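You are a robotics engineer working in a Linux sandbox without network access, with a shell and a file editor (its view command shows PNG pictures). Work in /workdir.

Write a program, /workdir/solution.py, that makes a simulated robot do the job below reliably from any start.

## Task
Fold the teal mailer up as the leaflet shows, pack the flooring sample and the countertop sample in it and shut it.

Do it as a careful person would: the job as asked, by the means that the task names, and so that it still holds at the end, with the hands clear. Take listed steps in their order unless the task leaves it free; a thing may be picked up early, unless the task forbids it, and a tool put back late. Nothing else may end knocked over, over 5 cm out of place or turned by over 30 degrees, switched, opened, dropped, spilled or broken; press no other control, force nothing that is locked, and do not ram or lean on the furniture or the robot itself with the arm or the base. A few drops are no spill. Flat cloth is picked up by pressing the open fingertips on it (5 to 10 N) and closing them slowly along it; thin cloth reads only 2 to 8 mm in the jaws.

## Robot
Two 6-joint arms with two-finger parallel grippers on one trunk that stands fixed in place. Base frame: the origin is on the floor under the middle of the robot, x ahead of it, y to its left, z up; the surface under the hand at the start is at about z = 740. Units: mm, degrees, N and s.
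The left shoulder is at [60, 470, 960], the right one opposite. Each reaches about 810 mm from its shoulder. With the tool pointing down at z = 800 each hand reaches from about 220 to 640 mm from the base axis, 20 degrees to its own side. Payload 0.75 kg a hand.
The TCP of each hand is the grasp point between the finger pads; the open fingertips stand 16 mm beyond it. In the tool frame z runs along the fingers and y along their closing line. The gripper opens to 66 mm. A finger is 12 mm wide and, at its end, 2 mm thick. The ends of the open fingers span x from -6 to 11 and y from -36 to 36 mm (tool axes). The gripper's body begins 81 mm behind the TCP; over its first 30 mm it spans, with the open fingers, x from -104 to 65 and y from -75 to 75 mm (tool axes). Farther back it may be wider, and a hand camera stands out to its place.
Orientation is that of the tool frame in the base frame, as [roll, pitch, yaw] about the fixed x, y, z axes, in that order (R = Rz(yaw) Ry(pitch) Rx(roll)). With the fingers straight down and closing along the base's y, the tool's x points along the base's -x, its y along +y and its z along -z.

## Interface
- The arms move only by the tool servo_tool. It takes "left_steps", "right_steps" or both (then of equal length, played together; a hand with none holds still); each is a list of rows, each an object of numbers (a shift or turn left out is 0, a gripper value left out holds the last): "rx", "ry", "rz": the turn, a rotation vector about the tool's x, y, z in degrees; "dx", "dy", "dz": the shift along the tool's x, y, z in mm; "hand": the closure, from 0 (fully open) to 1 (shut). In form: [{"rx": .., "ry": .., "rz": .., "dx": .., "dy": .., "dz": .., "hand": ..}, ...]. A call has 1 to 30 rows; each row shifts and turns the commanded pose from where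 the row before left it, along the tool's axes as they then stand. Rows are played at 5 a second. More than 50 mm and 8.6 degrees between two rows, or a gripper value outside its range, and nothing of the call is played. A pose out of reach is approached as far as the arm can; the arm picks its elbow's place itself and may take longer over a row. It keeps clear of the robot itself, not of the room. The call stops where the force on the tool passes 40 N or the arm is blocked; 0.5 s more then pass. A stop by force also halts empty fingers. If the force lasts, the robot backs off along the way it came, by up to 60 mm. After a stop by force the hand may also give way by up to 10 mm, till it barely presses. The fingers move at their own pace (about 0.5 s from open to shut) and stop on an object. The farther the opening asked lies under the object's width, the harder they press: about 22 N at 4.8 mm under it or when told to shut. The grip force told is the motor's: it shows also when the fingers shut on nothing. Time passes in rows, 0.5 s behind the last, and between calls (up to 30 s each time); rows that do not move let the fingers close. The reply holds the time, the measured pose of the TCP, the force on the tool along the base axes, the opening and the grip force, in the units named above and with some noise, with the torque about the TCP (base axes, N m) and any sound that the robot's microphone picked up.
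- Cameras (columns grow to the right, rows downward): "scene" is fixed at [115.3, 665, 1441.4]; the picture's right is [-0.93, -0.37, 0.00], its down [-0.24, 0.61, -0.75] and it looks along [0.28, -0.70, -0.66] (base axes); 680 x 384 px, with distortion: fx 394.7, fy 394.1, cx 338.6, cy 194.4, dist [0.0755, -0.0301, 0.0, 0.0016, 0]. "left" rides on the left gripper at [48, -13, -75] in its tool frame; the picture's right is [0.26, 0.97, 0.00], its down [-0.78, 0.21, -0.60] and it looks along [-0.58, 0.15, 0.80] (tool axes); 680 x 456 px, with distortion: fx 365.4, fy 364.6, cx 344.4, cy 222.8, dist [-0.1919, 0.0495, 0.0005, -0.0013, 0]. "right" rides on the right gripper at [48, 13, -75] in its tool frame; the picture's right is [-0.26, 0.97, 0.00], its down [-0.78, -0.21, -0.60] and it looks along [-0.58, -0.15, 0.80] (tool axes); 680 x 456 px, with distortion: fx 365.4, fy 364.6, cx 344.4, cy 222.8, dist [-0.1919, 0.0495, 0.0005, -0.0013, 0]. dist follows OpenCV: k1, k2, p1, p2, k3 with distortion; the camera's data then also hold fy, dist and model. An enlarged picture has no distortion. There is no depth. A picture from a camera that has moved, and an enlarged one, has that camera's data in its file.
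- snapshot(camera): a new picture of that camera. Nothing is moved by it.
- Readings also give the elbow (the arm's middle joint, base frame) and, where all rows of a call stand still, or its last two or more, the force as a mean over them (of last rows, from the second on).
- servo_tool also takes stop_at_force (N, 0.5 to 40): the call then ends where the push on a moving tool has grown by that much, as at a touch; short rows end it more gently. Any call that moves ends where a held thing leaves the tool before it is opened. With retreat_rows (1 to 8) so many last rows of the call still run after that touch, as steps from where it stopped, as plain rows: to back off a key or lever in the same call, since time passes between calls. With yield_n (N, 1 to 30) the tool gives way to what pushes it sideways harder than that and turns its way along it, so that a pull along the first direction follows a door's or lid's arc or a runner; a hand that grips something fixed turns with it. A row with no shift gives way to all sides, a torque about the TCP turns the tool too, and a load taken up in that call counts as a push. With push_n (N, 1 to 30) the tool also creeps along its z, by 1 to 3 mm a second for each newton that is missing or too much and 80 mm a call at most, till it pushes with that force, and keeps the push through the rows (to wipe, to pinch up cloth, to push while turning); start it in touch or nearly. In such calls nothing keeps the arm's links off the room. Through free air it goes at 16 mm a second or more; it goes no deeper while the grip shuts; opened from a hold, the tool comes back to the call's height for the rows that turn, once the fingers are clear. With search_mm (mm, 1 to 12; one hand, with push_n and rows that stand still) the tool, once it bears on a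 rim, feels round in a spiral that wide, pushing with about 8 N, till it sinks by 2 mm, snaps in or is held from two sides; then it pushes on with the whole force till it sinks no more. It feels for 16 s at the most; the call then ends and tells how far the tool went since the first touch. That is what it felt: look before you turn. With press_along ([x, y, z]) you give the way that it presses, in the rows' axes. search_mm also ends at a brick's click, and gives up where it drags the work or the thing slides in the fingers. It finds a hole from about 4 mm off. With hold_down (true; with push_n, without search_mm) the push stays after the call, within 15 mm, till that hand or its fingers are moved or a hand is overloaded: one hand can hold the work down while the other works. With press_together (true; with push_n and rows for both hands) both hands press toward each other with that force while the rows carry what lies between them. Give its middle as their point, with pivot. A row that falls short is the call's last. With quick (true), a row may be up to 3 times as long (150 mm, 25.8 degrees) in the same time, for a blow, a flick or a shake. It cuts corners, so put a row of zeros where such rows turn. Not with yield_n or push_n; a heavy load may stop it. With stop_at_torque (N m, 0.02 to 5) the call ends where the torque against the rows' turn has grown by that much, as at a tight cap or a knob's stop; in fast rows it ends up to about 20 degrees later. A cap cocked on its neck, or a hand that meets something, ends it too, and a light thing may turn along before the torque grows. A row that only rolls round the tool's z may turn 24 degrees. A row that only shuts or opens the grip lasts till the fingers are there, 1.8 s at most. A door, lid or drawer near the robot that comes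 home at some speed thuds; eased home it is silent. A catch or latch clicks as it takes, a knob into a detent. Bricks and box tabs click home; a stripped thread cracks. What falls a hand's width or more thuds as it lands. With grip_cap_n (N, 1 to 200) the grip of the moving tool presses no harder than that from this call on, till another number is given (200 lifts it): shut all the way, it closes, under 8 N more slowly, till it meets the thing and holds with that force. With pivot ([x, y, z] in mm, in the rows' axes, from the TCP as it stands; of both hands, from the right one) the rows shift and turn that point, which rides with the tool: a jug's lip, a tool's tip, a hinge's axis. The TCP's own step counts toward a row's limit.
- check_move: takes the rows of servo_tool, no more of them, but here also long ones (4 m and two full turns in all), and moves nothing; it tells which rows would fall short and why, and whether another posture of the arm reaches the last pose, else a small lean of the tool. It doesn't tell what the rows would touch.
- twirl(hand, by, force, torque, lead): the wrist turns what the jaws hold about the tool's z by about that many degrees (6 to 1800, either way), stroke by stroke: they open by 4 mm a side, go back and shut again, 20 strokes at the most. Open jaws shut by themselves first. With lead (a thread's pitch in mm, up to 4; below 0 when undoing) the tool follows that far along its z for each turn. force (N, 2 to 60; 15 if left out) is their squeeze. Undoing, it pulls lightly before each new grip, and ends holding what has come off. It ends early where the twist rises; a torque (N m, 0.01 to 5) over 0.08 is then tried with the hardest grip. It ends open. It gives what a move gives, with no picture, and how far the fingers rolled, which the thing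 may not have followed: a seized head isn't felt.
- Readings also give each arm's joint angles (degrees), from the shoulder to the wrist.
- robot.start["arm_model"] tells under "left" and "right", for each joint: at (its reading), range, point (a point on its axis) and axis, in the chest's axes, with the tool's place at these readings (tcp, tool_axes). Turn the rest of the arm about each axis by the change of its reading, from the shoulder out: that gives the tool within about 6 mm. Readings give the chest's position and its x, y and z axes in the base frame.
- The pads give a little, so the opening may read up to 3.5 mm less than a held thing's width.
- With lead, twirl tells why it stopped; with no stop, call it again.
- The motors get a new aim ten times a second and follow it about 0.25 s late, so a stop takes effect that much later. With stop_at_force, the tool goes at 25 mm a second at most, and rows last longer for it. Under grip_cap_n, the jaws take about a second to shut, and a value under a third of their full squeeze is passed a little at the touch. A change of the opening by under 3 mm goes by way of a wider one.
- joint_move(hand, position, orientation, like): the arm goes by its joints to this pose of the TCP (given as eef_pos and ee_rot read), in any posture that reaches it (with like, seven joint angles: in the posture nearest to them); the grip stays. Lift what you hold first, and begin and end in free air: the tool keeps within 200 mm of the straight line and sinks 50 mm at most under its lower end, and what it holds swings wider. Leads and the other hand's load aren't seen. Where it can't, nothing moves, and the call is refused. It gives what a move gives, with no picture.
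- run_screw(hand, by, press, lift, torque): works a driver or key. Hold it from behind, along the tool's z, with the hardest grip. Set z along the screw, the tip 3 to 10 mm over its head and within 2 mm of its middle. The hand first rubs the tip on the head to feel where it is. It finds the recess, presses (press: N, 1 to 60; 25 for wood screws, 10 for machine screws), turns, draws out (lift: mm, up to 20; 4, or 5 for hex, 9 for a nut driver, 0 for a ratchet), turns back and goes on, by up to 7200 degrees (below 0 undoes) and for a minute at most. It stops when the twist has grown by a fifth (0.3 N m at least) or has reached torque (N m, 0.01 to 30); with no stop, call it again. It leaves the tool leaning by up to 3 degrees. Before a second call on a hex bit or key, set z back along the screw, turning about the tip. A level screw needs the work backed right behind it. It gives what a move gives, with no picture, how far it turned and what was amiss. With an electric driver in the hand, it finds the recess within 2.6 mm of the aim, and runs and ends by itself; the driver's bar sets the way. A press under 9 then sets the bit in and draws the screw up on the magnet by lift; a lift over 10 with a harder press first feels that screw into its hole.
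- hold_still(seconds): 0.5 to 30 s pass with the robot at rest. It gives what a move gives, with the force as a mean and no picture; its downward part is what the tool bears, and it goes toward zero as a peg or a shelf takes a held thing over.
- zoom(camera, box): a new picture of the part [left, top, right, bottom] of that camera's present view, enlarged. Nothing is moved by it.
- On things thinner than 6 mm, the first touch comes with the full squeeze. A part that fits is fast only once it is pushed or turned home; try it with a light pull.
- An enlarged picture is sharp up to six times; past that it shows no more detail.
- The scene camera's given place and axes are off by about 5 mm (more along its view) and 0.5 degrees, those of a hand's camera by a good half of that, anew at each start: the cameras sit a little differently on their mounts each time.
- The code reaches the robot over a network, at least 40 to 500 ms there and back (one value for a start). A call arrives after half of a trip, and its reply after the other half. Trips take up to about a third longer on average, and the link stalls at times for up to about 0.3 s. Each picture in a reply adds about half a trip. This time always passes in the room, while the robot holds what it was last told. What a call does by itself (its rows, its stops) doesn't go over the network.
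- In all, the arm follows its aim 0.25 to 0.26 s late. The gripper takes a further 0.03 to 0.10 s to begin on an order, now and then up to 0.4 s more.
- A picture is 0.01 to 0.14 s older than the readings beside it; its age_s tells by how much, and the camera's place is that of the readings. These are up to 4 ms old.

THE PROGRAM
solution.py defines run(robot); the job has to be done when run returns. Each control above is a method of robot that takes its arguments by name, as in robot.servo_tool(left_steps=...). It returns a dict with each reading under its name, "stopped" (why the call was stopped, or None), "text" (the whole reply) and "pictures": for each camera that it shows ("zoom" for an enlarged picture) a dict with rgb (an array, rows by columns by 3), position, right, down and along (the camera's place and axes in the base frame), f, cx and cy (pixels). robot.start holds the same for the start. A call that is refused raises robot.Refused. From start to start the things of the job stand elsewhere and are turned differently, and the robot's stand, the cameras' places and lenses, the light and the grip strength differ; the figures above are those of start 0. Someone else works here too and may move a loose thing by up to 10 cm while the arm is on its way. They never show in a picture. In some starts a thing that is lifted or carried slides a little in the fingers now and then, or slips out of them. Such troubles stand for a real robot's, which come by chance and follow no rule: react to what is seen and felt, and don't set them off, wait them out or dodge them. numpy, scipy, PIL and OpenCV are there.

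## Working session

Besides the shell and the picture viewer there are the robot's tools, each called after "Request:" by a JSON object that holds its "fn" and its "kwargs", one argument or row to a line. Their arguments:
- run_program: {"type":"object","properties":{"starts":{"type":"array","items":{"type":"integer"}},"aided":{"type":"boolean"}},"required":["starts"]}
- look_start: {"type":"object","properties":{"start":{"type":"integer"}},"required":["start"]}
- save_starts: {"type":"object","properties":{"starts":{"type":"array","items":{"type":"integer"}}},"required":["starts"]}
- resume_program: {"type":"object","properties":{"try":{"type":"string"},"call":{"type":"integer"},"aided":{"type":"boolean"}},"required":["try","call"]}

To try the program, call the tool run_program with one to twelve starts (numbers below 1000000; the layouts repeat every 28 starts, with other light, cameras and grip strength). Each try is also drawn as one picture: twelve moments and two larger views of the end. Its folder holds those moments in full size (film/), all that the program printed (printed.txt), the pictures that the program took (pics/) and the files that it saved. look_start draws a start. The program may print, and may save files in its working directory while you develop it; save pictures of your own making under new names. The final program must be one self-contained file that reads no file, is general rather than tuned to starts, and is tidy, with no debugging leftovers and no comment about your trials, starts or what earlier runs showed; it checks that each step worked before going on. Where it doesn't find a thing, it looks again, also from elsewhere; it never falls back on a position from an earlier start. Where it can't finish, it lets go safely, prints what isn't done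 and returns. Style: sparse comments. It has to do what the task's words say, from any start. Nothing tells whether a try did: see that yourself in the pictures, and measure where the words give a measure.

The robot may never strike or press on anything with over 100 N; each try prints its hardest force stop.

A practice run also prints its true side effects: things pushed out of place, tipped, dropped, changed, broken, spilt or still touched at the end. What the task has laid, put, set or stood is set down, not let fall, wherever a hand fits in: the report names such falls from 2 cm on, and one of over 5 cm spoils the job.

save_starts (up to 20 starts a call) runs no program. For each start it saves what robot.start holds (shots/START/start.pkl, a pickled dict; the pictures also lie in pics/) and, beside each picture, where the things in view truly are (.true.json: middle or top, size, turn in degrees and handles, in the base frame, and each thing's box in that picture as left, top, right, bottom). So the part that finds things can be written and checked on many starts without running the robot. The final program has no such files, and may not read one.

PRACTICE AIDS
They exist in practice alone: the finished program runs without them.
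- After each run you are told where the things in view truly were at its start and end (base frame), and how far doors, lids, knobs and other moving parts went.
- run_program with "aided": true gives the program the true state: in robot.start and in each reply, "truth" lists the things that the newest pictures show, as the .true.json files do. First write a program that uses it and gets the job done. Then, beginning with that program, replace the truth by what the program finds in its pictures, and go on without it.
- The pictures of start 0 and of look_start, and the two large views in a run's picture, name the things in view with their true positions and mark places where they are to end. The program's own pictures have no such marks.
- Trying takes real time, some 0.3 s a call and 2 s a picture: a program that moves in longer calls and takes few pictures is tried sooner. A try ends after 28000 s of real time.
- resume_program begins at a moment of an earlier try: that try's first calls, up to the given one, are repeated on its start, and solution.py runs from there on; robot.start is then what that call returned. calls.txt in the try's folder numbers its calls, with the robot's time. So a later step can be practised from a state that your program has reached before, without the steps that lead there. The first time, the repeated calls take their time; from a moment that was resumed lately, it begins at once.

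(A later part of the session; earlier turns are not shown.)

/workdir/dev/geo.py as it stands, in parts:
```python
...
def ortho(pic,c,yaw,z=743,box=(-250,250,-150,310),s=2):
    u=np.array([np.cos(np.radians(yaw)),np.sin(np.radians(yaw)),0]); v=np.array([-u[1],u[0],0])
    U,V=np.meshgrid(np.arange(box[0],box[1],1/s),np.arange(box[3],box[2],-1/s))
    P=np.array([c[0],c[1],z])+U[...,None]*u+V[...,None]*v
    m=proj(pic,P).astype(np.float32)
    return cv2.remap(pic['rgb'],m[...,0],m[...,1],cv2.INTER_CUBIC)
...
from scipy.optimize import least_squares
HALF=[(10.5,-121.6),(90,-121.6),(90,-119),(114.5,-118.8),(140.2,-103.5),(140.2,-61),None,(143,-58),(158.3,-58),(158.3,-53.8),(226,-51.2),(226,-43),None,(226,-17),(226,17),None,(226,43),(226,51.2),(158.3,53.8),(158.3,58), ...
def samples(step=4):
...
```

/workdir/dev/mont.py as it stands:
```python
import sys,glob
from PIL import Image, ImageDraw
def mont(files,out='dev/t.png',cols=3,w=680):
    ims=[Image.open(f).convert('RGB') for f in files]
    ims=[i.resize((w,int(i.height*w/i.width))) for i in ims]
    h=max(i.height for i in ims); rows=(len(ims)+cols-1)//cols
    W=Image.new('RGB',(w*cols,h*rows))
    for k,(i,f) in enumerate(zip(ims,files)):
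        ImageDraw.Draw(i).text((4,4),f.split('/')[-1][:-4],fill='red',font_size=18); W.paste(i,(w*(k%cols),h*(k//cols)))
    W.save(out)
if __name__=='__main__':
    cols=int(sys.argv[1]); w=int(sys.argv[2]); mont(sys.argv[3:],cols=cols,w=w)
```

```bash
cd /workdir; python3 - <<'E'
import re
s=open('dev/geo.py').read()
s=s.replace("(135,168),(135,204)","(136.5,169),(136.5,204)")
s+='''
def rays(pic,px):
    px=np.asarray(px,float).reshape(-1,1,2); K=np.array([[pic['f'],0,pic['cx']],[0,pic.get('fy',pic['f']),pic['cy']],[0,0,1]])
    n=cv2.undistortPointsIter(px,K,np.asarray(pic.get('dist',np.zeros(5)),float),None,None,(3,50,1e-9)).reshape(-1,2)
    return np.c_[n,np.ones(len(n))]@np.array([pic['right'],pic['down'],pic['along']])
def onplane(pic,px,z):
    d=rays(pic,px); return pic['position']+d*((z-pic['position'][2])/d[:,2])[:,None]
def toolcam(pic,r,h):
    p=np.array(r[h+'_eef_pos']); R=Rot.from_euler('xyz',r[h+'_ee_rot'],degrees=True).as_matrix()
    o=dict(pic); o['position']=R.T@(pic['position']-p)
    for k in ('right','down','along'): o[k]=R.T@pic[k]
    return o
'''
open('dev/geo.py','w').write(s)
E
cat > dev/a6.py <<'E'
from geo import *
from PIL import Image, ImageDraw
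s=pickle.load(open('shots/4/start.pkl','rb'))
for h,px in (('left',[(241,120),(241,149),(464,176),(450,201)]),('right',[(226,166),(239,194),(468,107),(469,142)])):
    c=toolcam(s['pictures'][h],s,h); print(h,c['position'],onplane(c,px,16))
ims=[]
for k in range(28):
    s=pickle.load(open(f'shots/{k}/start.pkl','rb'))
    a=ortho(s['pictures']['scene'],(0,0),-90,z=740,box=(-650,650,50,950),s=.3)
    d=Image.fromarray(a); D=ImageDraw.Draw(d)
    for x in range(100,950,100): D.line([(0,(950-x)*.3),(390,(950-x)*.3)],fill=(255,0,0) if x%200==0 else (255,150,150),width=1) if x in(200,600,700) else None
    D.line([(195,0),(195,270)],fill='yellow'); D.text((2,2),str(k),fill='red',font_size=18)
    ims.append(np.array(d))
ims+=[ims[0]*0]*2
Image.fromarray(np.vstack([np.hstack(ims[i:i+5]) for i in range(0,30,5)])).save('dev/t.png')
E
python3 dev/a6.py
```

```text
left [ 48.7 -13.3 -74.7] [[  9.1 -30.9  16. ]
 [  0.7 -29.9  16. ]
 [  8.6  33.1  16. ]
 [ -0.5  32.6  16. ]]
right [ 48.4  13.7 -74.8] [[ 11.3 -30.9  16. ]
 [  1.6 -31.2  16. ]
 [ 11.4  37.   16. ]
 [  1.3  36.4  16. ]]
```

View /workdir/dev/t.png

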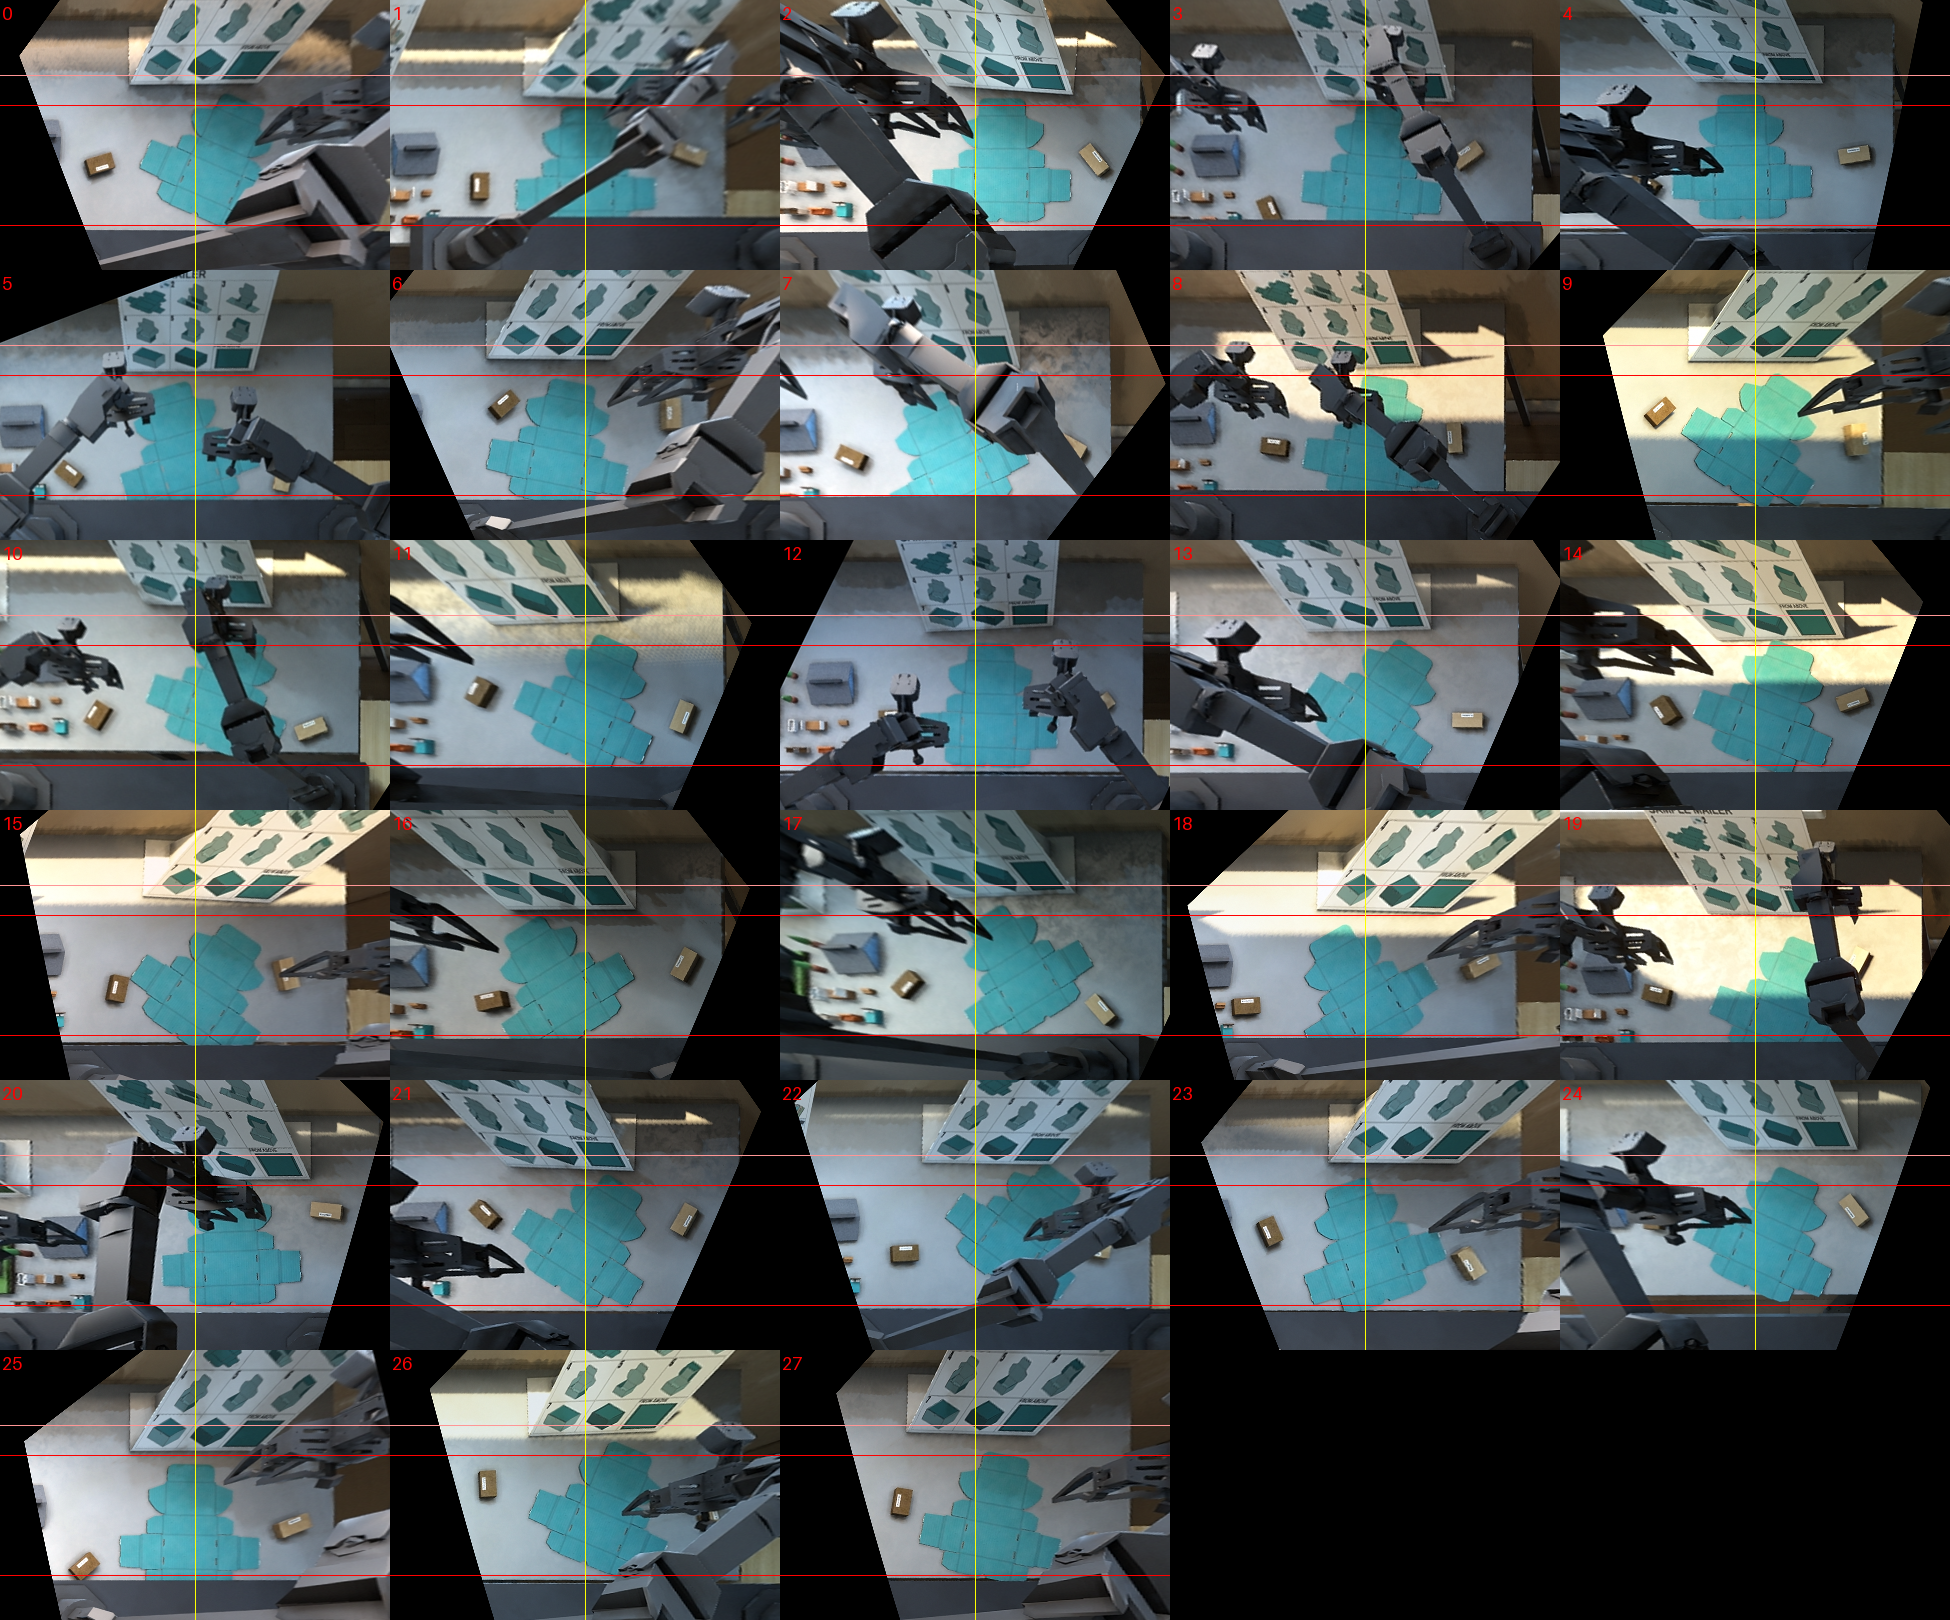

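```bash
cd /workdir; cat >> dev/geo.py <<'E'
def ik(side,p,R,near):
    sg=1 if side=='left' else -1
    w=p-R[:,2]*199.8-[60,470*sg,960]; a=np.arctan2(w[1],w[0]); r=np.hypot(w[0],w[1]); L1=np.hypot(59.55,300); off=np.arctan2(59.55,300)
    d=np.hypot(r,w[2]); e=np.arccos(np.clip((d*d-L1*L1-9e4)/(600*L1),-1,1))
    q2=np.arctan2(r,w[2])-np.arctan2(300*np.sin(e),L1+300*np.cos(e))-off; q3=e+off
    B=Rot.from_euler('ZY',[a,q2+q3-np.pi/2]).as_matrix(); M=B.T@R@np.array([[0,0,1],[0,1,0],[-1,0,0.]]).T
    b=np.arccos(np.clip(M[0,0],-1,1)); a4=np.arctan2(M[1,0],-M[2,0]); a6=np.arctan2(M[0,1],M[0,2])
    c=[np.degrees([-sg*a,q2,q3,-sg*x,y,-sg*z]) for x,y,z in ((a4,b,a6),(a4+np.pi,-b,a6+np.pi))]
    c=[near+(k-near+180)%360-180 for k in c]
    return min(c,key=lambda k:np.abs(k-near).sum())
E
cat > dev/a7.py <<'E'
from geo import *
import sys
np.set_printoptions(precision=2)
L=[l for l in pickle.load(open(sys.argv[1],'rb')) if l[0]=='go']
for h in ('left','right'):
    last=None;k=0
    for l in L:
        q=np.array(l[2][h+'_joint angles'])[[0,1,3,4,5,6]]
        p=np.array(l[2][h+'_eef_pos']); R=Rot.from_euler('xyz',l[2][h+'_ee_rot'],degrees=True).as_matrix()
        qm=ik(h,p,R,q); qc=ik(h,*l[1][h],q)
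        if last is not None and np.abs(qc-last).max()>1e-6 and (k<14 or np.abs(qc-last).max()>3): print(h,'dq',(qc-last).round(1),'err',qm-qc,'F',l[2][h+'_contact_force']);k+=1
        last=qc
E
python3 dev/a7.py runs/004_start4/log.pkl
```

```text
left dq [ 17.4  -3.4  -4.2  -0.    6.9 -72.6] err [ 0.06  1.02  0.61 -0.27 -0.31  0.37] F [0.2, 1.6, -4.6]
left dq [  4.3  10.2 -14.   -9.7  17.5   2.6] err [ 0.06 -0.75  0.66 -0.23 -0.44 -0.02] F [-6.3, 9.6, -3.9]
left dq [ -6.2  -4.5  12.9  22.4 -11.2  68.1] err [ 0.29  1.61 -0.48 -0.46  0.33 -0.21] F [7.8, -9.5, 1.2]
left dq [  5.9  -1.9  21.1 -12.7 -30.1 -21.7] err [-0.02  1.45 -0.24 -0.51  0.1   0.39] F [1.7, -3.3, -2.0]
left dq [-11.1  -0.8  27.2  63.9 -38.1 -21.6] err [ 0.21 -0.3  -0.22 -0.68 -0.29  0.7 ] F [2.0, -2.5, 0.9]
left dq [  0.6   1.2 -11.9 -63.9  22.4 -33.9] err [-0.32 -0.11 -0.04 -0.19 -0.27  0.21] F [1.8, -2.0, 0.5]
left dq [ 0.  -9.9 -7.5 -0.  17.5 -0. ] err [-0.21  0.86  0.69 -0.23 -0.49  0.19] F [-0.2, 0.2, -4.8]
left dq [ 0.   0.1  0.2  0.  -0.4  0. ] err [-0.16  0.63  0.51 -0.23 -0.22  0.14] F [3.5, -2.0, -1.8]
left dq [ 0.   0.1  0.2  0.  -0.4  0. ] err [-0.14  0.44  0.28 -0.23 -0.09  0.15] F [4.4, -3.5, -0.6]
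left dq [ 0.   0.2  0.2  0.  -0.4  0. ] err [-0.13  0.35 -0.01 -0.23  0.01  0.16] F [3.3, -1.6, 0.1]
left dq [ 0.   0.2  0.2  0.  -0.4  0. ] err [-0.12  0.14 -0.09 -0.23 -0.12  0.17] F [4.8, -5.1, 0.3]
left dq [ 0.  -0.2 -0.2  0.   0.4  0. ] err [-0.12  0.28  0.15 -0.23 -0.5   0.17] F [2.2, -1.5, -0.8]
left dq [ 0.  -0.2 -0.2  0.   0.4  0. ] err [-0.11  0.44  0.33 -0.23 -0.56  0.18] F [0.8, 0.0, -2.7]
left dq [ 0.  -0.1 -0.2  0.   0.4  0. ] err [-0.12  0.58  0.51 -0.23 -0.59  0.17] F [0.3, -1.3, -3.7]
left dq [-12.8 -16.    1.7  -0.   14.3  77.2] err [-0.01  0.72  0.54  0.15 -0.64 -0.64] F [2.7, -1.9, -2.7]
left dq [-13.8  -6.4   6.6   0.   -0.1 -13.8] err [ 0.02  0.34  0.2   0.42 -0.57 -0.25] F [5.8, -2.5, 0.7]
right dq [ 33.1  28.3 -36.1   0.    7.8 -56.9] err [-0.18 -0.82  0.48  0.09 -0.09  0.22] F [-6.3, -8.8, -3.4]
right dq [  4.3  10.2 -14.   -9.7  17.5   2.6] err [-0.11 -0.81  0.45  0.21 -0.23 -0.2 ] F [-6.5, -10.7, -5.0]
right dq [ -6.2  -4.5  12.9  22.4 -11.2  68.1] err [ 0.07  1.4  -0.34 -0.12  0.18 -0.18] F [5.8, 7.7, 0.5]
right dq [  5.9  -1.9  21.1 -12.7 -30.1 -21.7] err [ 0.05  1.2  -0.03 -0.11 -0.12  0.49] F [4.4, 5.7, -2.1]
right dq [-11.1  -0.8  27.2  63.9 -38.1 -21.6] err [ 0.21 -0.15 -0.22  0.32  0.04 -0.02] F [2.5, 2.6, 0.4]
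right dq [  0.6   1.2 -11.9 -63.9  22.4 -33.9] err [-0.23 -0.04 -0.18  0.74 -0.06 -0.41] F [1.5, 2.4, -0.5]
right dq [ 0.  -9.9 -7.5 -0.  17.5 -0. ] err [-0.16  1.47  0.17  0.16  0.19  0.09] F [0.2, 0.7, -6.0]
right dq [ 0.   0.1  0.2  0.  -0.4 -0. ] err [-0.12  1.3  -0.11  0.08  0.58  0.17] F [1.5, 1.5, -2.8]
right dq [ 0.   0.1  0.2  0.  -0.4  0. ] err [-0.12  1.13 -0.31  0.16  0.46  0.12] F [4.0, 4.4, -0.9]
right dq [ 0.   0.2  0.2  0.  -0.4  0. ] err [-0.08  0.96 -0.5   0.08  0.46  0.19] F [4.9, 5.1, 0.8]
right dq [ 0.   0.2  0.2  0.  -0.4  0. ] err [-0.07  0.76 -0.53  0.08  0.41  0.2 ] F [4.8, 5.5, 1.0]
right dq [ 0.  -0.2 -0.2  0.   0.4  0. ] err [-0.12  0.92 -0.34  0.16  0.13  0.12] F [2.8, 3.0, -2.2]
right dq [ 0.  -0.2 -0.2  0.   0.4 -0. ] err [-0.09  1.04 -0.11  0.08  0.13  0.18] F [2.5, 2.9, -2.4]
right dq [ 0.  -0.1 -0.2  0.   0.4  0. ] err [-0.09  1.16  0.12  0.08  0.06  0.18] F [0.4, 0.4, -3.5]
right dq [-12.8 -16.    1.7   0.   14.3  77.2] err [-0.15  0.83  0.7   0.46 -0.4  -0.83] F [1.4, 1.3, -3.8]
```

```bash
cd /workdir; cat > dev/lib1.py <<'E'
import numpy as np, cv2, time, pickle
from scipy.spatial.transform import Rotation as Rot
np.set_printoptions(precision=1,suppress=True,linewidth=200)
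SIDE={'left':1,'right':-1}
FLANGE=np.array([[0,0,1],[0,1,0],[-1,0,0.]])
def unit(v):
    v=np.asarray(v,float); return v/np.linalg.norm(v)
def rot(axis,deg): return Rot.from_rotvec(unit(axis)*np.radians(deg)).as_matrix()
def frame(z,x=None,y=None):
    z=unit(z)
    if x is not None:
        x=np.asarray(x,float); x=unit(x-z*(x@z)); y=np.cross(z,x)
    else:
        y=np.asarray(y,float); y=unit(y-z*(y@z)); x=np.cross(y,z)
    return np.c_[x,y,z]
def Rx(a): c,s=np.cos(a),np.sin(a); return np.array([[1,0,0],[0,c,-s],[0,s,c]])
def Ry(a): c,s=np.cos(a),np.sin(a); return np.array([[c,0,s],[0,1,0],[-s,0,c]])
def Rz(a): c,s=np.cos(a),np.sin(a); return np.array([[c,-s,0],[s,c,0],[0,0,1]])
def fk(side,q):
    sg=SIDE[side]; q=np.radians(q)
    R=Rz(-sg*q[0])@Ry(q[1]); p=np.array([60,470*sg,960.])+R@[59.55,0,300]
    R=R@Ry(q[2]-np.pi/2); p=p+R[:,0]*300
    R=R@Rx(-sg*q[3])@Ry(q[4])@Rx(-sg*q[5])
    return p+R[:,0]*199.8,R@FLANGE
def ik(side,p,R,near):
    sg=SIDE[side]
    w=p-R[:,2]*199.8-[60,470*sg,960]; a=np.arctan2(w[1],w[0]); r=np.hypot(w[0],w[1]); L1=np.hypot(59.55,300); off=np.arctan2(59.55,300)
    d=np.hypot(r,w[2]); e=np.arccos(np.clip((d*d-L1*L1-9e4)/(600*L1),-1,1))
    q2=np.arctan2(r,w[2])-np.arctan2(300*np.sin(e),L1+300*np.cos(e))-off; q3=e+off
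    M=(Rz(a)@Ry(q2+q3-np.pi/2)).T@R@FLANGE.T
    b=np.arccos(np.clip(M[0,0],-1,1)); a4=np.arctan2(M[1,0],-M[2,0]); a6=np.arctan2(M[0,1],M[0,2])
    c=[np.degrees([-sg*a,q2,q3,-sg*x,y,-sg*z]) for x,y,z in ((a4,b,a6),(a4+np.pi,-b,a6+np.pi))]
    c=[near+(k-near+180)%360-180 for k in c]
    return min(c,key=lambda k:np.abs(k-near).sum())
def pose(r,h): return np.array(r[h+'_eef_pos'],float), Rot.from_euler('xyz',r[h+'_ee_rot'],degrees=True).as_matrix()
LOG=[]
BAND=np.array([.15,.85,.45,.3,.3,.35]); SAG=np.array([0,.35,.1,0,-.15,0])
TIP=np.array([5.5,0,16.])
class Arm:
    def __init__(s,h,r):
        s.h=h; s.off=np.zeros(6); s.read(r); s.cmd=pose(r,h); s.qc=s.q.copy(); s.qd=s.q.copy(); s.lead=np.zeros(6); s.grip=1-r[h+'_finger_gap']/66.1; s.grip=float(np.clip(s.grip,0,1))
    def read(s,r):
        s.q=ik(s.h,*pose(r,s.h),np.array(r[s.h+'_joint angles'])[[0,1,3,4,5,6]]); s.F=np.array(r[s.h+'_contact_force']); s.gap=r[s.h+'_finger_gap']
    def true(s,q=None):
        p,R=fk(s.h,(s.q if q is None else q)+s.off); return p+R@TIP,R
    def joints(s,p,R): return ik(s.h,p-R@TIP,R,s.qd+s.off)-s.off
    def row(s,qc):
        p,R=fk(s.h,qc); p0,R0=s.cmd; d=R0.T@(p-p0); w=np.degrees(Rot.from_matrix(R0.T@R).as_rotvec()); s.cmd=(p,R); s.qc=qc
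        return dict(dx=d[0],dy=d[1],dz=d[2],rx=w[0],ry=w[1],rz=w[2],hand=s.grip)
    def rows(s,way,step,turn):
        out=[]; p,R=s.true(s.qd)
        for w in way:
            p1=np.asarray(w[0],float); R1=R if w[1] is None else w[1]
            rv=Rot.from_matrix(R.T@R1).as_rotvec(); g0=s.grip; g1=w[2] if len(w)>2 else g0
            n=int(max(1,np.ceil(np.linalg.norm(p1-p)/step),np.ceil(np.degrees(np.linalg.norm(rv))/turn)))
            for t in np.arange(1,n+1)/n:
                q=s.joints(p+(p1-p)*t,R@Rot.from_rotvec(rv*t).as_matrix()); s.grip=float(g0+(g1-g0)*t)
                s.lead=np.clip(s.lead+4*(q-s.qd),-BAND,BAND); s.qd=q
                out.append(s.row(q+s.lead-SAG))
            p,R=p1,R1
        return out
class Bot:
    def __init__(s,robot):
        s.robot=robot; s.r=robot.start; s.a={h:Arm(h,s.r) for h in SIDE}
    def play(s,rows,rest=0,**kw):
        n=max(map(len,rows.values()))+rest
        for h in rows: rows[h]+=[dict(hand=s.a[h].grip)]*(n-len(rows[h]))
        for i in range(0,n,30):
            s.r=s.robot.servo_tool(**{h+'_steps':v[i:i+30] for h,v in rows.items()},**kw)
            extra=[l for l in s.r['text'].split('\n') if not l.startswith(('t:','left_','right_','chest','left joints','right joints'))]
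            if s.r['stopped'] or extra: print('  !!',s.r['stopped'],extra)
            if s.r['stopped']: break
        for a in s.a.values(): a.read(s.r)
        LOG.append(('go',{h:a.cmd for h,a in s.a.items()},{k:v for k,v in s.r.items() if k!='pictures'}))
        return s.r
    def go(s,left=None,right=None,step=35,turn=7,rest=0,**kw):
        return s.play({h:s.a[h].rows(w,step,turn) for h,w in (('left',left),('right',right)) if w is not None},rest,**kw)
    def settle(s,*hs,tol=.8,n=4):
        for _ in range(n):
            rows={}
            for h in hs:
                a=s.a[h]
                if np.linalg.norm(a.true()[0]-a.true(a.qd)[0])>tol:
                    e=a.qd-a.q; load=a.qc-a.q+SAG
                    slack=np.clip(.8*BAND-load*np.sign(e),0,None)*np.sign(e)*(np.abs(e)>.06)
                    rows[h]=[a.row(a.qc+e+slack)]; a.lead=a.qc-a.qd+SAG
            if not rows: break
            s.play(rows)
    def show(s,h,tag=''):
        a=s.a[h]; p,R=a.true(); c,C=a.true(a.qd)
        print(tag,h[0],'t',s.r['t'],'tip',s.local(p),'err',s.M.T@(p-c),'F',s.M.T@a.F,'gap',a.gap)
    def local(s,p): return s.M.T@(p-s.c)
    def world(s,u,v,z): return s.c+s.M@[u,v,z]
    def snap(s,cam,tag=''):
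        r=s.robot.snapshot(camera=cam); LOG.append(('pic',tag,cam,r['pictures'][cam],{k:v for k,v in s.r.items() if k!='pictures'},r.get('truth'))); return r
    def zoom(s,cam,box,tag=''):
        r=s.robot.zoom(camera=cam,box=[int(b) for b in box]); LOG.append(('zoom',tag,cam,r['pictures']['zoom'],{k:v for k,v in s.r.items() if k!='pictures'},r.get('truth'))); return r
    def watch(s,P=None,size=330):
        c=s.robot.start['pictures'].get('scene',SCENE) if 'pictures' in s.robot.start else SCENE
        q=np.array([c['right'],c['down'],c['along']])@((s.world(0,30,40) if P is None else P)-c['position']); x,y=q[:2]/q[2]*c['f']+[c['cx'],c['cy']]; w=size/2/q[2]*c['f']
        r=s.zoom('scene',[max(0,x-w),max(0,y-w*.6),min(679,x+w),min(383,y+w*.6)]); print('   ',angles(r)); return r
SCENE=None
def angles(r):
    T=r.get('truth') or []; m=thing(r,'teal mailer')
    short=lambda n:''.join(w[0] for w in n.split()[2:])+('g' if n.endswith('wing') else '')
    return (f"M{m['centre']} {m['yaw']} t{m['tilt']} " if m else '')+' '.join(sorted(f"{short(t['name'])}={t['now']:.0f}" for t in T if 'now' in t and 'mailer' in t['name'] and abs(t['now'])>.5))
def thing(r,name):
    for t in r.get('truth') or []:
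        if t['name']==name: return t
def start4(robot):
    global SCENE
    SCENE=dict(SCENE4)
    b=Bot(robot); b.c=np.array([339,38,740.]); b.M=rot((0,0,1),-88.8)
    b.a['left'].off=np.array([1.1,.4,-.6,-1.9,-.6,-.2]); b.a['right'].off=np.array([-.4,1.1,-1.1,0,1.4,-3.7])
    return b
def run(robot):
    try: main(robot)
    finally: pickle.dump(LOG,open('log.pkl','wb'))
E
python3 - <<'E' >> /workdir/dev/lib1.py
import pickle
s=pickle.load(open('/workdir/shots/4/start.pkl','rb'))['pictures']['scene']
print('SCENE4={k:np.array(v) for k,v in',{k:(s[k].tolist() if hasattr(s[k],'tolist') else s[k]) for k in ('position','right','down','along','f','cx','cy')},'.items()}')
E
cat > dev/e2.py <<'E'
def main(robot):
    b=start4(robot); W=b.world; M=b.M
    F=lambda z,**k: frame(M@z,**{a:M@v for a,v in k.items()})
    b.go(left=[((330,100,860),frame((0,0,-1),x=(0,1,0)),0)],right=[((330,-90,900),frame((0,.81,-.59),x=(0,0,-1)),0)],rest=2)
    b.snap('right')
    b.go(left=[((330,100,860),frame((0,0,-1),x=(0,1,0)),1)],rest=4); b.snap('right')
    b.go(left=[((330,100,860),frame((0,0,-1),x=(-1,0,0)),1)],rest=2); b.snap('right')
    b.go(left=[((330,100,860),frame((0,0,-1),x=(-1,0,0)),0)],rest=4); b.snap('right')
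    Rr=F((-.6,0,-.8),x=(1,0,0)); Rl=F((.7,0,-.7),x=(-1,0,0))
    b.go(left=[(W(-240,0,100),Rl,1)],right=[(W(20,0,100),Rr,1)])
    b.go(left=[(W(-240,0,15),Rl,1)],right=[(W(20,0,15),Rr,1)]); b.show('left'); b.show('right')
    b.settle('left','right'); b.show('left'); b.show('right')
    for z in (10,6,3,0,-3,-6,-9):
        b.go(right=[(W(20,0,z),Rr)],left=[(W(-240,0,max(z,-1)),Rl)],step=3); b.show('left',z); b.show('right',z)
    b.snap('left')
    for u,z in ((-232,-1),(-229,-1),(-226,-1),(-223,-1),(-221,0),(-220,5),(-219,10),(-217,20),(-210,30),(-195,40)):
        b.go(left=[(W(u,0,z),Rl)],step=2); b.show('left',(u,z))
        if z>=0: b.watch(W(-150,0,20))
    b.snap('left')
E
cat dev/lib1.py dev/e2.py > solution.py
```

```text
(no output)
```

Request:
{"fn": "run_program", "kwargs": {
  "starts": [4],
  "aided": true
}}

```text
start 4: the program ran to its end; ended at 48 s after 39 calls; force stops 0; side effects: mailer is still touched; picture: runs/005_start4/film.png
truly, at the start (base frame, mm): teal mailer middle [339.0, 38.0, 741.0], turned -89.0 degrees; flooring sample middle [428.0, -337.0, 748.0], turned 99.0 degrees; teal mailer inside top [343.0, 38.0, 743.0], turned -89.0 degrees; countertop sample middle [332.0, 350.0, 748.0], turned 54.0 degrees; teal mailer left back ear middle [425.0, 155.0, 741.0], turned to 0.0 degrees (shut 90.0, open 0.0); teal mailer left wall top middle [337.0, 200.0, 741.0], turned to 0.0 degrees (shut 90.0, open 0.0); teal mailer left inner wall middle [336.0, 235.0, 741.0], turned to 0.0 degrees (shut 90.0, open 0.0); teal mailer left outer wall middle [337.0, 164.0, 741.0], turned to -0.0 degrees (shut 90.0, open 0.0); teal mailer left lid wing middle [514.0, 147.0, 741.0], turned to 0.0 degrees (shut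 90.0, open 0.0); teal mailer right wall top middle [341.0, -124.0, 741.0], turned to 0.0 degrees (shut 90.0, open 0.0); teal mailer back wall middle [428.0, 40.0, 741.0], turned to -0.0 degrees (shut 90.0, open 0.0); teal mailer right outer wall middle [341.0, -88.0, 741.0], turned to -0.0 degrees (shut 90.0, open 0.0); teal mailer right inner wall middle [342.0, -159.0, 741.0], turned to 0.0 degrees (shut 90.0, open 0.0); teal mailer left front ear middle [250.0, 152.0, 741.0], turned to -0.0 degrees (shut 90.0, open 0.0); teal mailer lid middle [515.0, 41.0, 741.0], turned to -0.0 degrees (shut 90.0, open 0.0); teal mailer right front ear middle [253.0, -78.0, 741.0], turned to -0.0 degrees (shut 90.0, open 0.0)
truly, at the end (base frame, mm): teal mailer middle [343.0, 35.0, 741.0], turned -90.0 degrees; flooring sample middle [428.0, -337.0, 748.0], turned 99.0 degrees; teal mailer inside top [347.0, 35.0, 743.0], turned -90.0 degrees; countertop sample middle [332.0, 350.0, 748.0], turned 55.0 degrees; teal mailer left inner wall middle [341.0, 232.0, 742.0], turned to -0.0 degrees (shut 90.0, open 0.0); teal mailer left wall top middle [342.0, 197.0, 742.0], turned to -0.1 degrees (shut 90.0, open 0.0); teal mailer back wall middle [432.0, 36.0, 741.0], turned to 0.0 degrees (shut 90.0, open 0.0); teal mailer front wall middle [254.0, 34.0, 742.0], turned to 0.1 degrees (shut 90.0, open 0.0); teal mailer left outer wall middle [342.0, 161.0, 742.0], turned to 0.0 degrees (shut 90.0, open 0.0); teal mailer right outer wall middle [344.0, -91.0, 742.0], turned to 0.0 degrees (shut 90.0, open 0.0); teal mailer right back ear middle [432.0, -79.0, 742.0], turned to 0.0 degrees (shut 90.0, open 0.0); teal mailer left front ear middle [254.0, 149.0, 742.0], turned to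 0.0 degrees (shut 90.0, open 0.0); teal mailer right front ear middle [256.0, -81.0, 742.0], turned to 0.0 degrees (shut 90.0, open 0.0); teal mailer left back ear middle [430.0, 151.0, 742.0], turned to 0.0 degrees (shut 90.0, open 0.0); teal mailer right wall top middle [344.0, -127.0, 742.0], turned to -0.0 degrees (shut 90.0, open 0.0); teal mailer lid middle [519.0, 37.0, 742.0], turned to 0.0 degrees (shut 90.0, open 0.0)
truly, parts that move: teal mailer left back ear turns from 90 (shut) to 0 (open) degrees: 0 at the start, 0 to 0 on the way, 0 at the end; teal mailer left wall top turns from 90 (shut) to 0 (open) degrees: 0 at the start, -0.1 to 0 on the way, -0.1 at the end; teal mailer left inner wall turns from 90 (shut) to 0 (open) degrees: 0 at the start, 0 to 0.1 on the way, -0 at the end; teal mailer left outer wall turns from 90 (shut) to 0 (open) degrees: -0 at the start, -0 to -0 on the way, 0 at the end; teal mailer left lid wing turns from 90 (shut) to 0 (open) degrees: 0 at the start, 0 to 0 on the way, 0 at the end; teal mailer right wall top turns from 90 (shut) to 0 (open) degrees: 0 at the start, 0 to 0 on the way, -0 at the end; teal mailer back wall turns from 90 (shut) to 0 (open) degrees: -0 at the start, -0 to -0 on the way, 0 at the end; teal mailer right outer wall turns from 90 (shut) to 0 (open) degrees: -0 at the start, -0 to 0.1 on the way, 0 at the end
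] F [ 6.4 -4.8  4.3] gap 0.0
 l t 22.2 tip [-238.8    1.2   17.2] err [1.2 1.2 2.2] F [ 0.  -3.8  1.9] gap 0.2
 r t 22.2 tip [17.6  1.7 17. ] err [-2.4  1.7  2. ] F [-5.5  5.9 -2.4] gap 0.0
10 l t 23.4 tip [-237.     5.1   14.2] err [3.  5.1 4.2] F [-0.9 -3.5  4.4] gap 0.2
10 r t 23.4 tip [18.5  0.5 12.4] err [-1.5  0.5  2.4] F [ 3.3 -2.8  4.2] gap 0.0
6 l t 24.5 tip [-237.4    4.1    9.6] err [2.6 4.1 3.6] F [ 0.6 -5.2  4. ] gap 0.2
6 r t 24.5 tip [18.1  0.8  9.8] err [-1.9  0.8  3.8] F [ 7.3 -6.5  3.4] gap 0.0
3 l t 25.6 tip [-237.2    4.7    6.9] err [2.8 4.7 3.9] F [-1.2 -2.7  3.8] gap 0.2
3 r t 25.6 tip [17.3  1.   6.6] err [-2.7  1.   3.6] F [ 4.7 -5.   3.8] gap 0.0
0 l t 26.6 tip [-237.     4.9    4.9] err [3.  4.9 4.9] F [-0.8 -5.1  8.1] gap 0.2
0 r t 26.6 tip [17.2  0.5  4.1] err [-2.8  0.5  4.1] F [ 6.3 -4.2  4.8] gap 0.0
-3 l t 27.5 tip [-236.2    5.8    4.5] err [3.8 5.8 5.5] F [-1.3 -5.8 10.3] gap 0.2
-3 r t 27.5 tip [16.8  1.4  2.3] err [-3.2  1.4  5.3] F [ 4.7 -2.8  5.1] gap 0.0
-6 l t 28.6 tip [-236.1    6.1    4.4] err [3.9 6.1 5.4] F [-1.  -3.7  9.7] gap 0.2
-6 r t 28.6 tip [15.7  1.9  2.3] err [-4.3  1.9  8.3] F [ 5.3 -4.5  7. ] gap 0.0
-9 l t 29.8 tip [-236.     6.2    4.3] err [4.  6.2 5.3] F [-1.6 -4.6  8.6] gap 0.2
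-9 r t 29.8 tip [14.9  2.3  1.7] err [-5.1  2.3 10.7] F [ 8.  -5.8 10.2] gap 0.0
(-232, -1) l t 31.6 tip [-230.3    4.2    3.1] err [1.7 4.2 4.1] F [-6.6 -5.6  6.8] gap 0.2
(-229, -1) l t 32.7 tip [-230.1    4.4    3. ] err [-1.1  4.4  4. ] F [-14.   -7.8  13.2] gap 0.2
(-226, -1) l t 33.9 tip [-229.1    5.3    3. ] err [-3.1  5.3  4. ] F [-19.   -9.1  17.9] gap 0.2
(-223, -1) l t 35.0 tip [-227.2    6.4    3. ] err [-4.2  6.4  4. ] F [-22.6  -9.9  22.4] gap 0.2
(-221, 0) l t 36.1 tip [-225.3    7.8    3. ] err [-4.3  7.8  3. ] F [-19.7  -6.5  10.4] gap 0.2
    M[342.0, 35.0, 741.0] -90.0 t0 
(-220, 5) l t 37.8 tip [-218.4    3.1    6.6] err [1.6 3.1 1.6] F [ 1.7  4.7 -6.1] gap 0.2
    M[343.0, 34.0, 741.0] -90.0 t0 
(-219, 10) l t 39.5 tip [-218.4    1.8   10.9] err [0.6 1.8 0.9] F [ 0.9  4.8 -6.7] gap 0.2
    M[343.0, 35.0, 741.0] -90.0 t0 
(-217, 20) l t 41.7 tip [-215.     1.3   21.8] err [2.  1.3 1.8] F [ 0.5  4.7 -6.4] gap 0.2
    M[343.0, 35.0, 741.0] -90.0 t0 
(-210, 30) l t 44.2 tip [-208.4   -1.5   30.9] err [ 1.6 -1.5  0.9] F [-2.  -1.6 -5. ] gap 0.2
    M[343.0, 35.0, 741.0] -90.0 t0 
(-195, 40) l t 47.3 tip [-192.8    1.    42.1] err [2.2 1.  2.1] F [-1.9 -1.  -5.3] gap 0.2
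    M[343.0, 35.0, 741.0] -90.0 t0
```

```bash
cd /workdir; python3 dev/mont.py 3 600 $(ls runs/005_start4/pics/*.png | tail -n +4 | head -9)
```

```text
(no output)
```

View /workdir/dev/t.png

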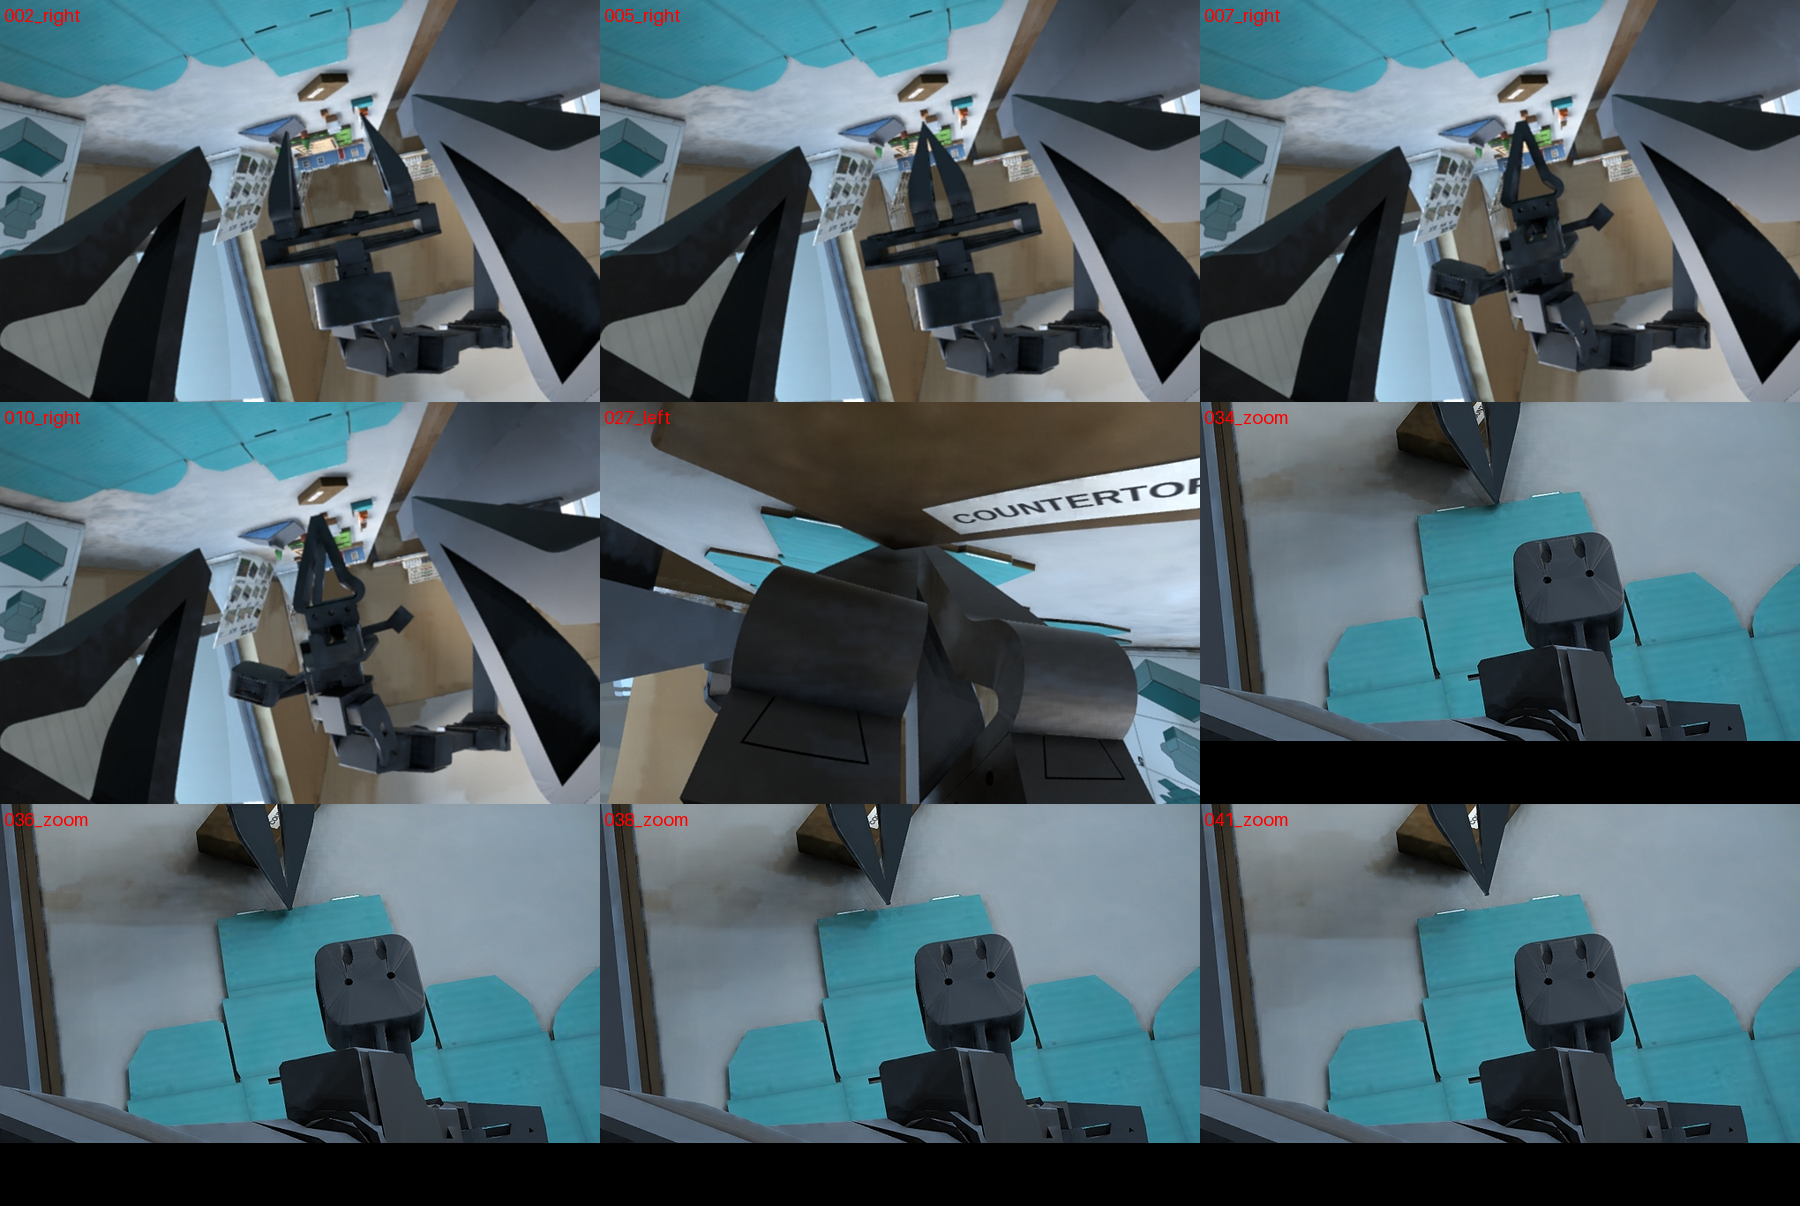

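```bash
cd /workdir; python3 - <<'E'
s=open('dev/lib1.py').read()
s=s.replace("s.h=h; s.off=np.zeros(6);","s.h=h; s.tip=TIP.copy(); s.off=np.zeros(6);").replace("return p+R@TIP,R","return p+R@s.tip,R").replace("p-R@TIP,R,","p-R@s.tip,R,")
s=s.replace("    def local(s,p)","    def F(s,z,**k): return frame(s.M@z,**{a:s.M@v for a,v in k.items()})\n    def local(s,p)")
open('dev/lib1.py','w').write(s)
E
cat > dev/e3.py <<'E'
def main(robot):
    b=start4(robot); W=b.world; F=b.F
    Rl=F((.5,0,-.86),x=(-1,0,0))
    b.a['right'].tip=np.array([5.5,-34,16])
    b.go(left=[(W(-20,0,100),Rl,1),(W(-20,0,15),Rl)])
    b.go(left=[(W(-20,0,-12),Rl)],step=4); b.show('left')
    for t in (50,30,10):
        s,c=np.sin(np.radians(t)),np.cos(np.radians(t)); Rr=F((-s,0,-c),x=(0,-1,0))
        b.go(right=[(W(240,0,60),Rr,0),(W(240,0,12),Rr)]); b.settle('right')
        b.go(right=[(W(240,0,-3),Rr)],step=3); b.show('right',t)
        for u,z in ((230,-3),(227,-3),(224,-3),(222,-1),(221,2),(220,6),(219,12),(215,25)):
            b.go(right=[(W(u,0,z),Rr)],step=2); b.show('right',(u,z))
            if z in(-1,6,25): r=b.watch(W(200,0,10),150)
        b.snap('right')
        if max(abs(t['now']) for t in r['truth'] if 'now' in t)>3: break
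E
cat dev/lib1.py dev/e3.py > solution.py
```

```text
(no output)
```

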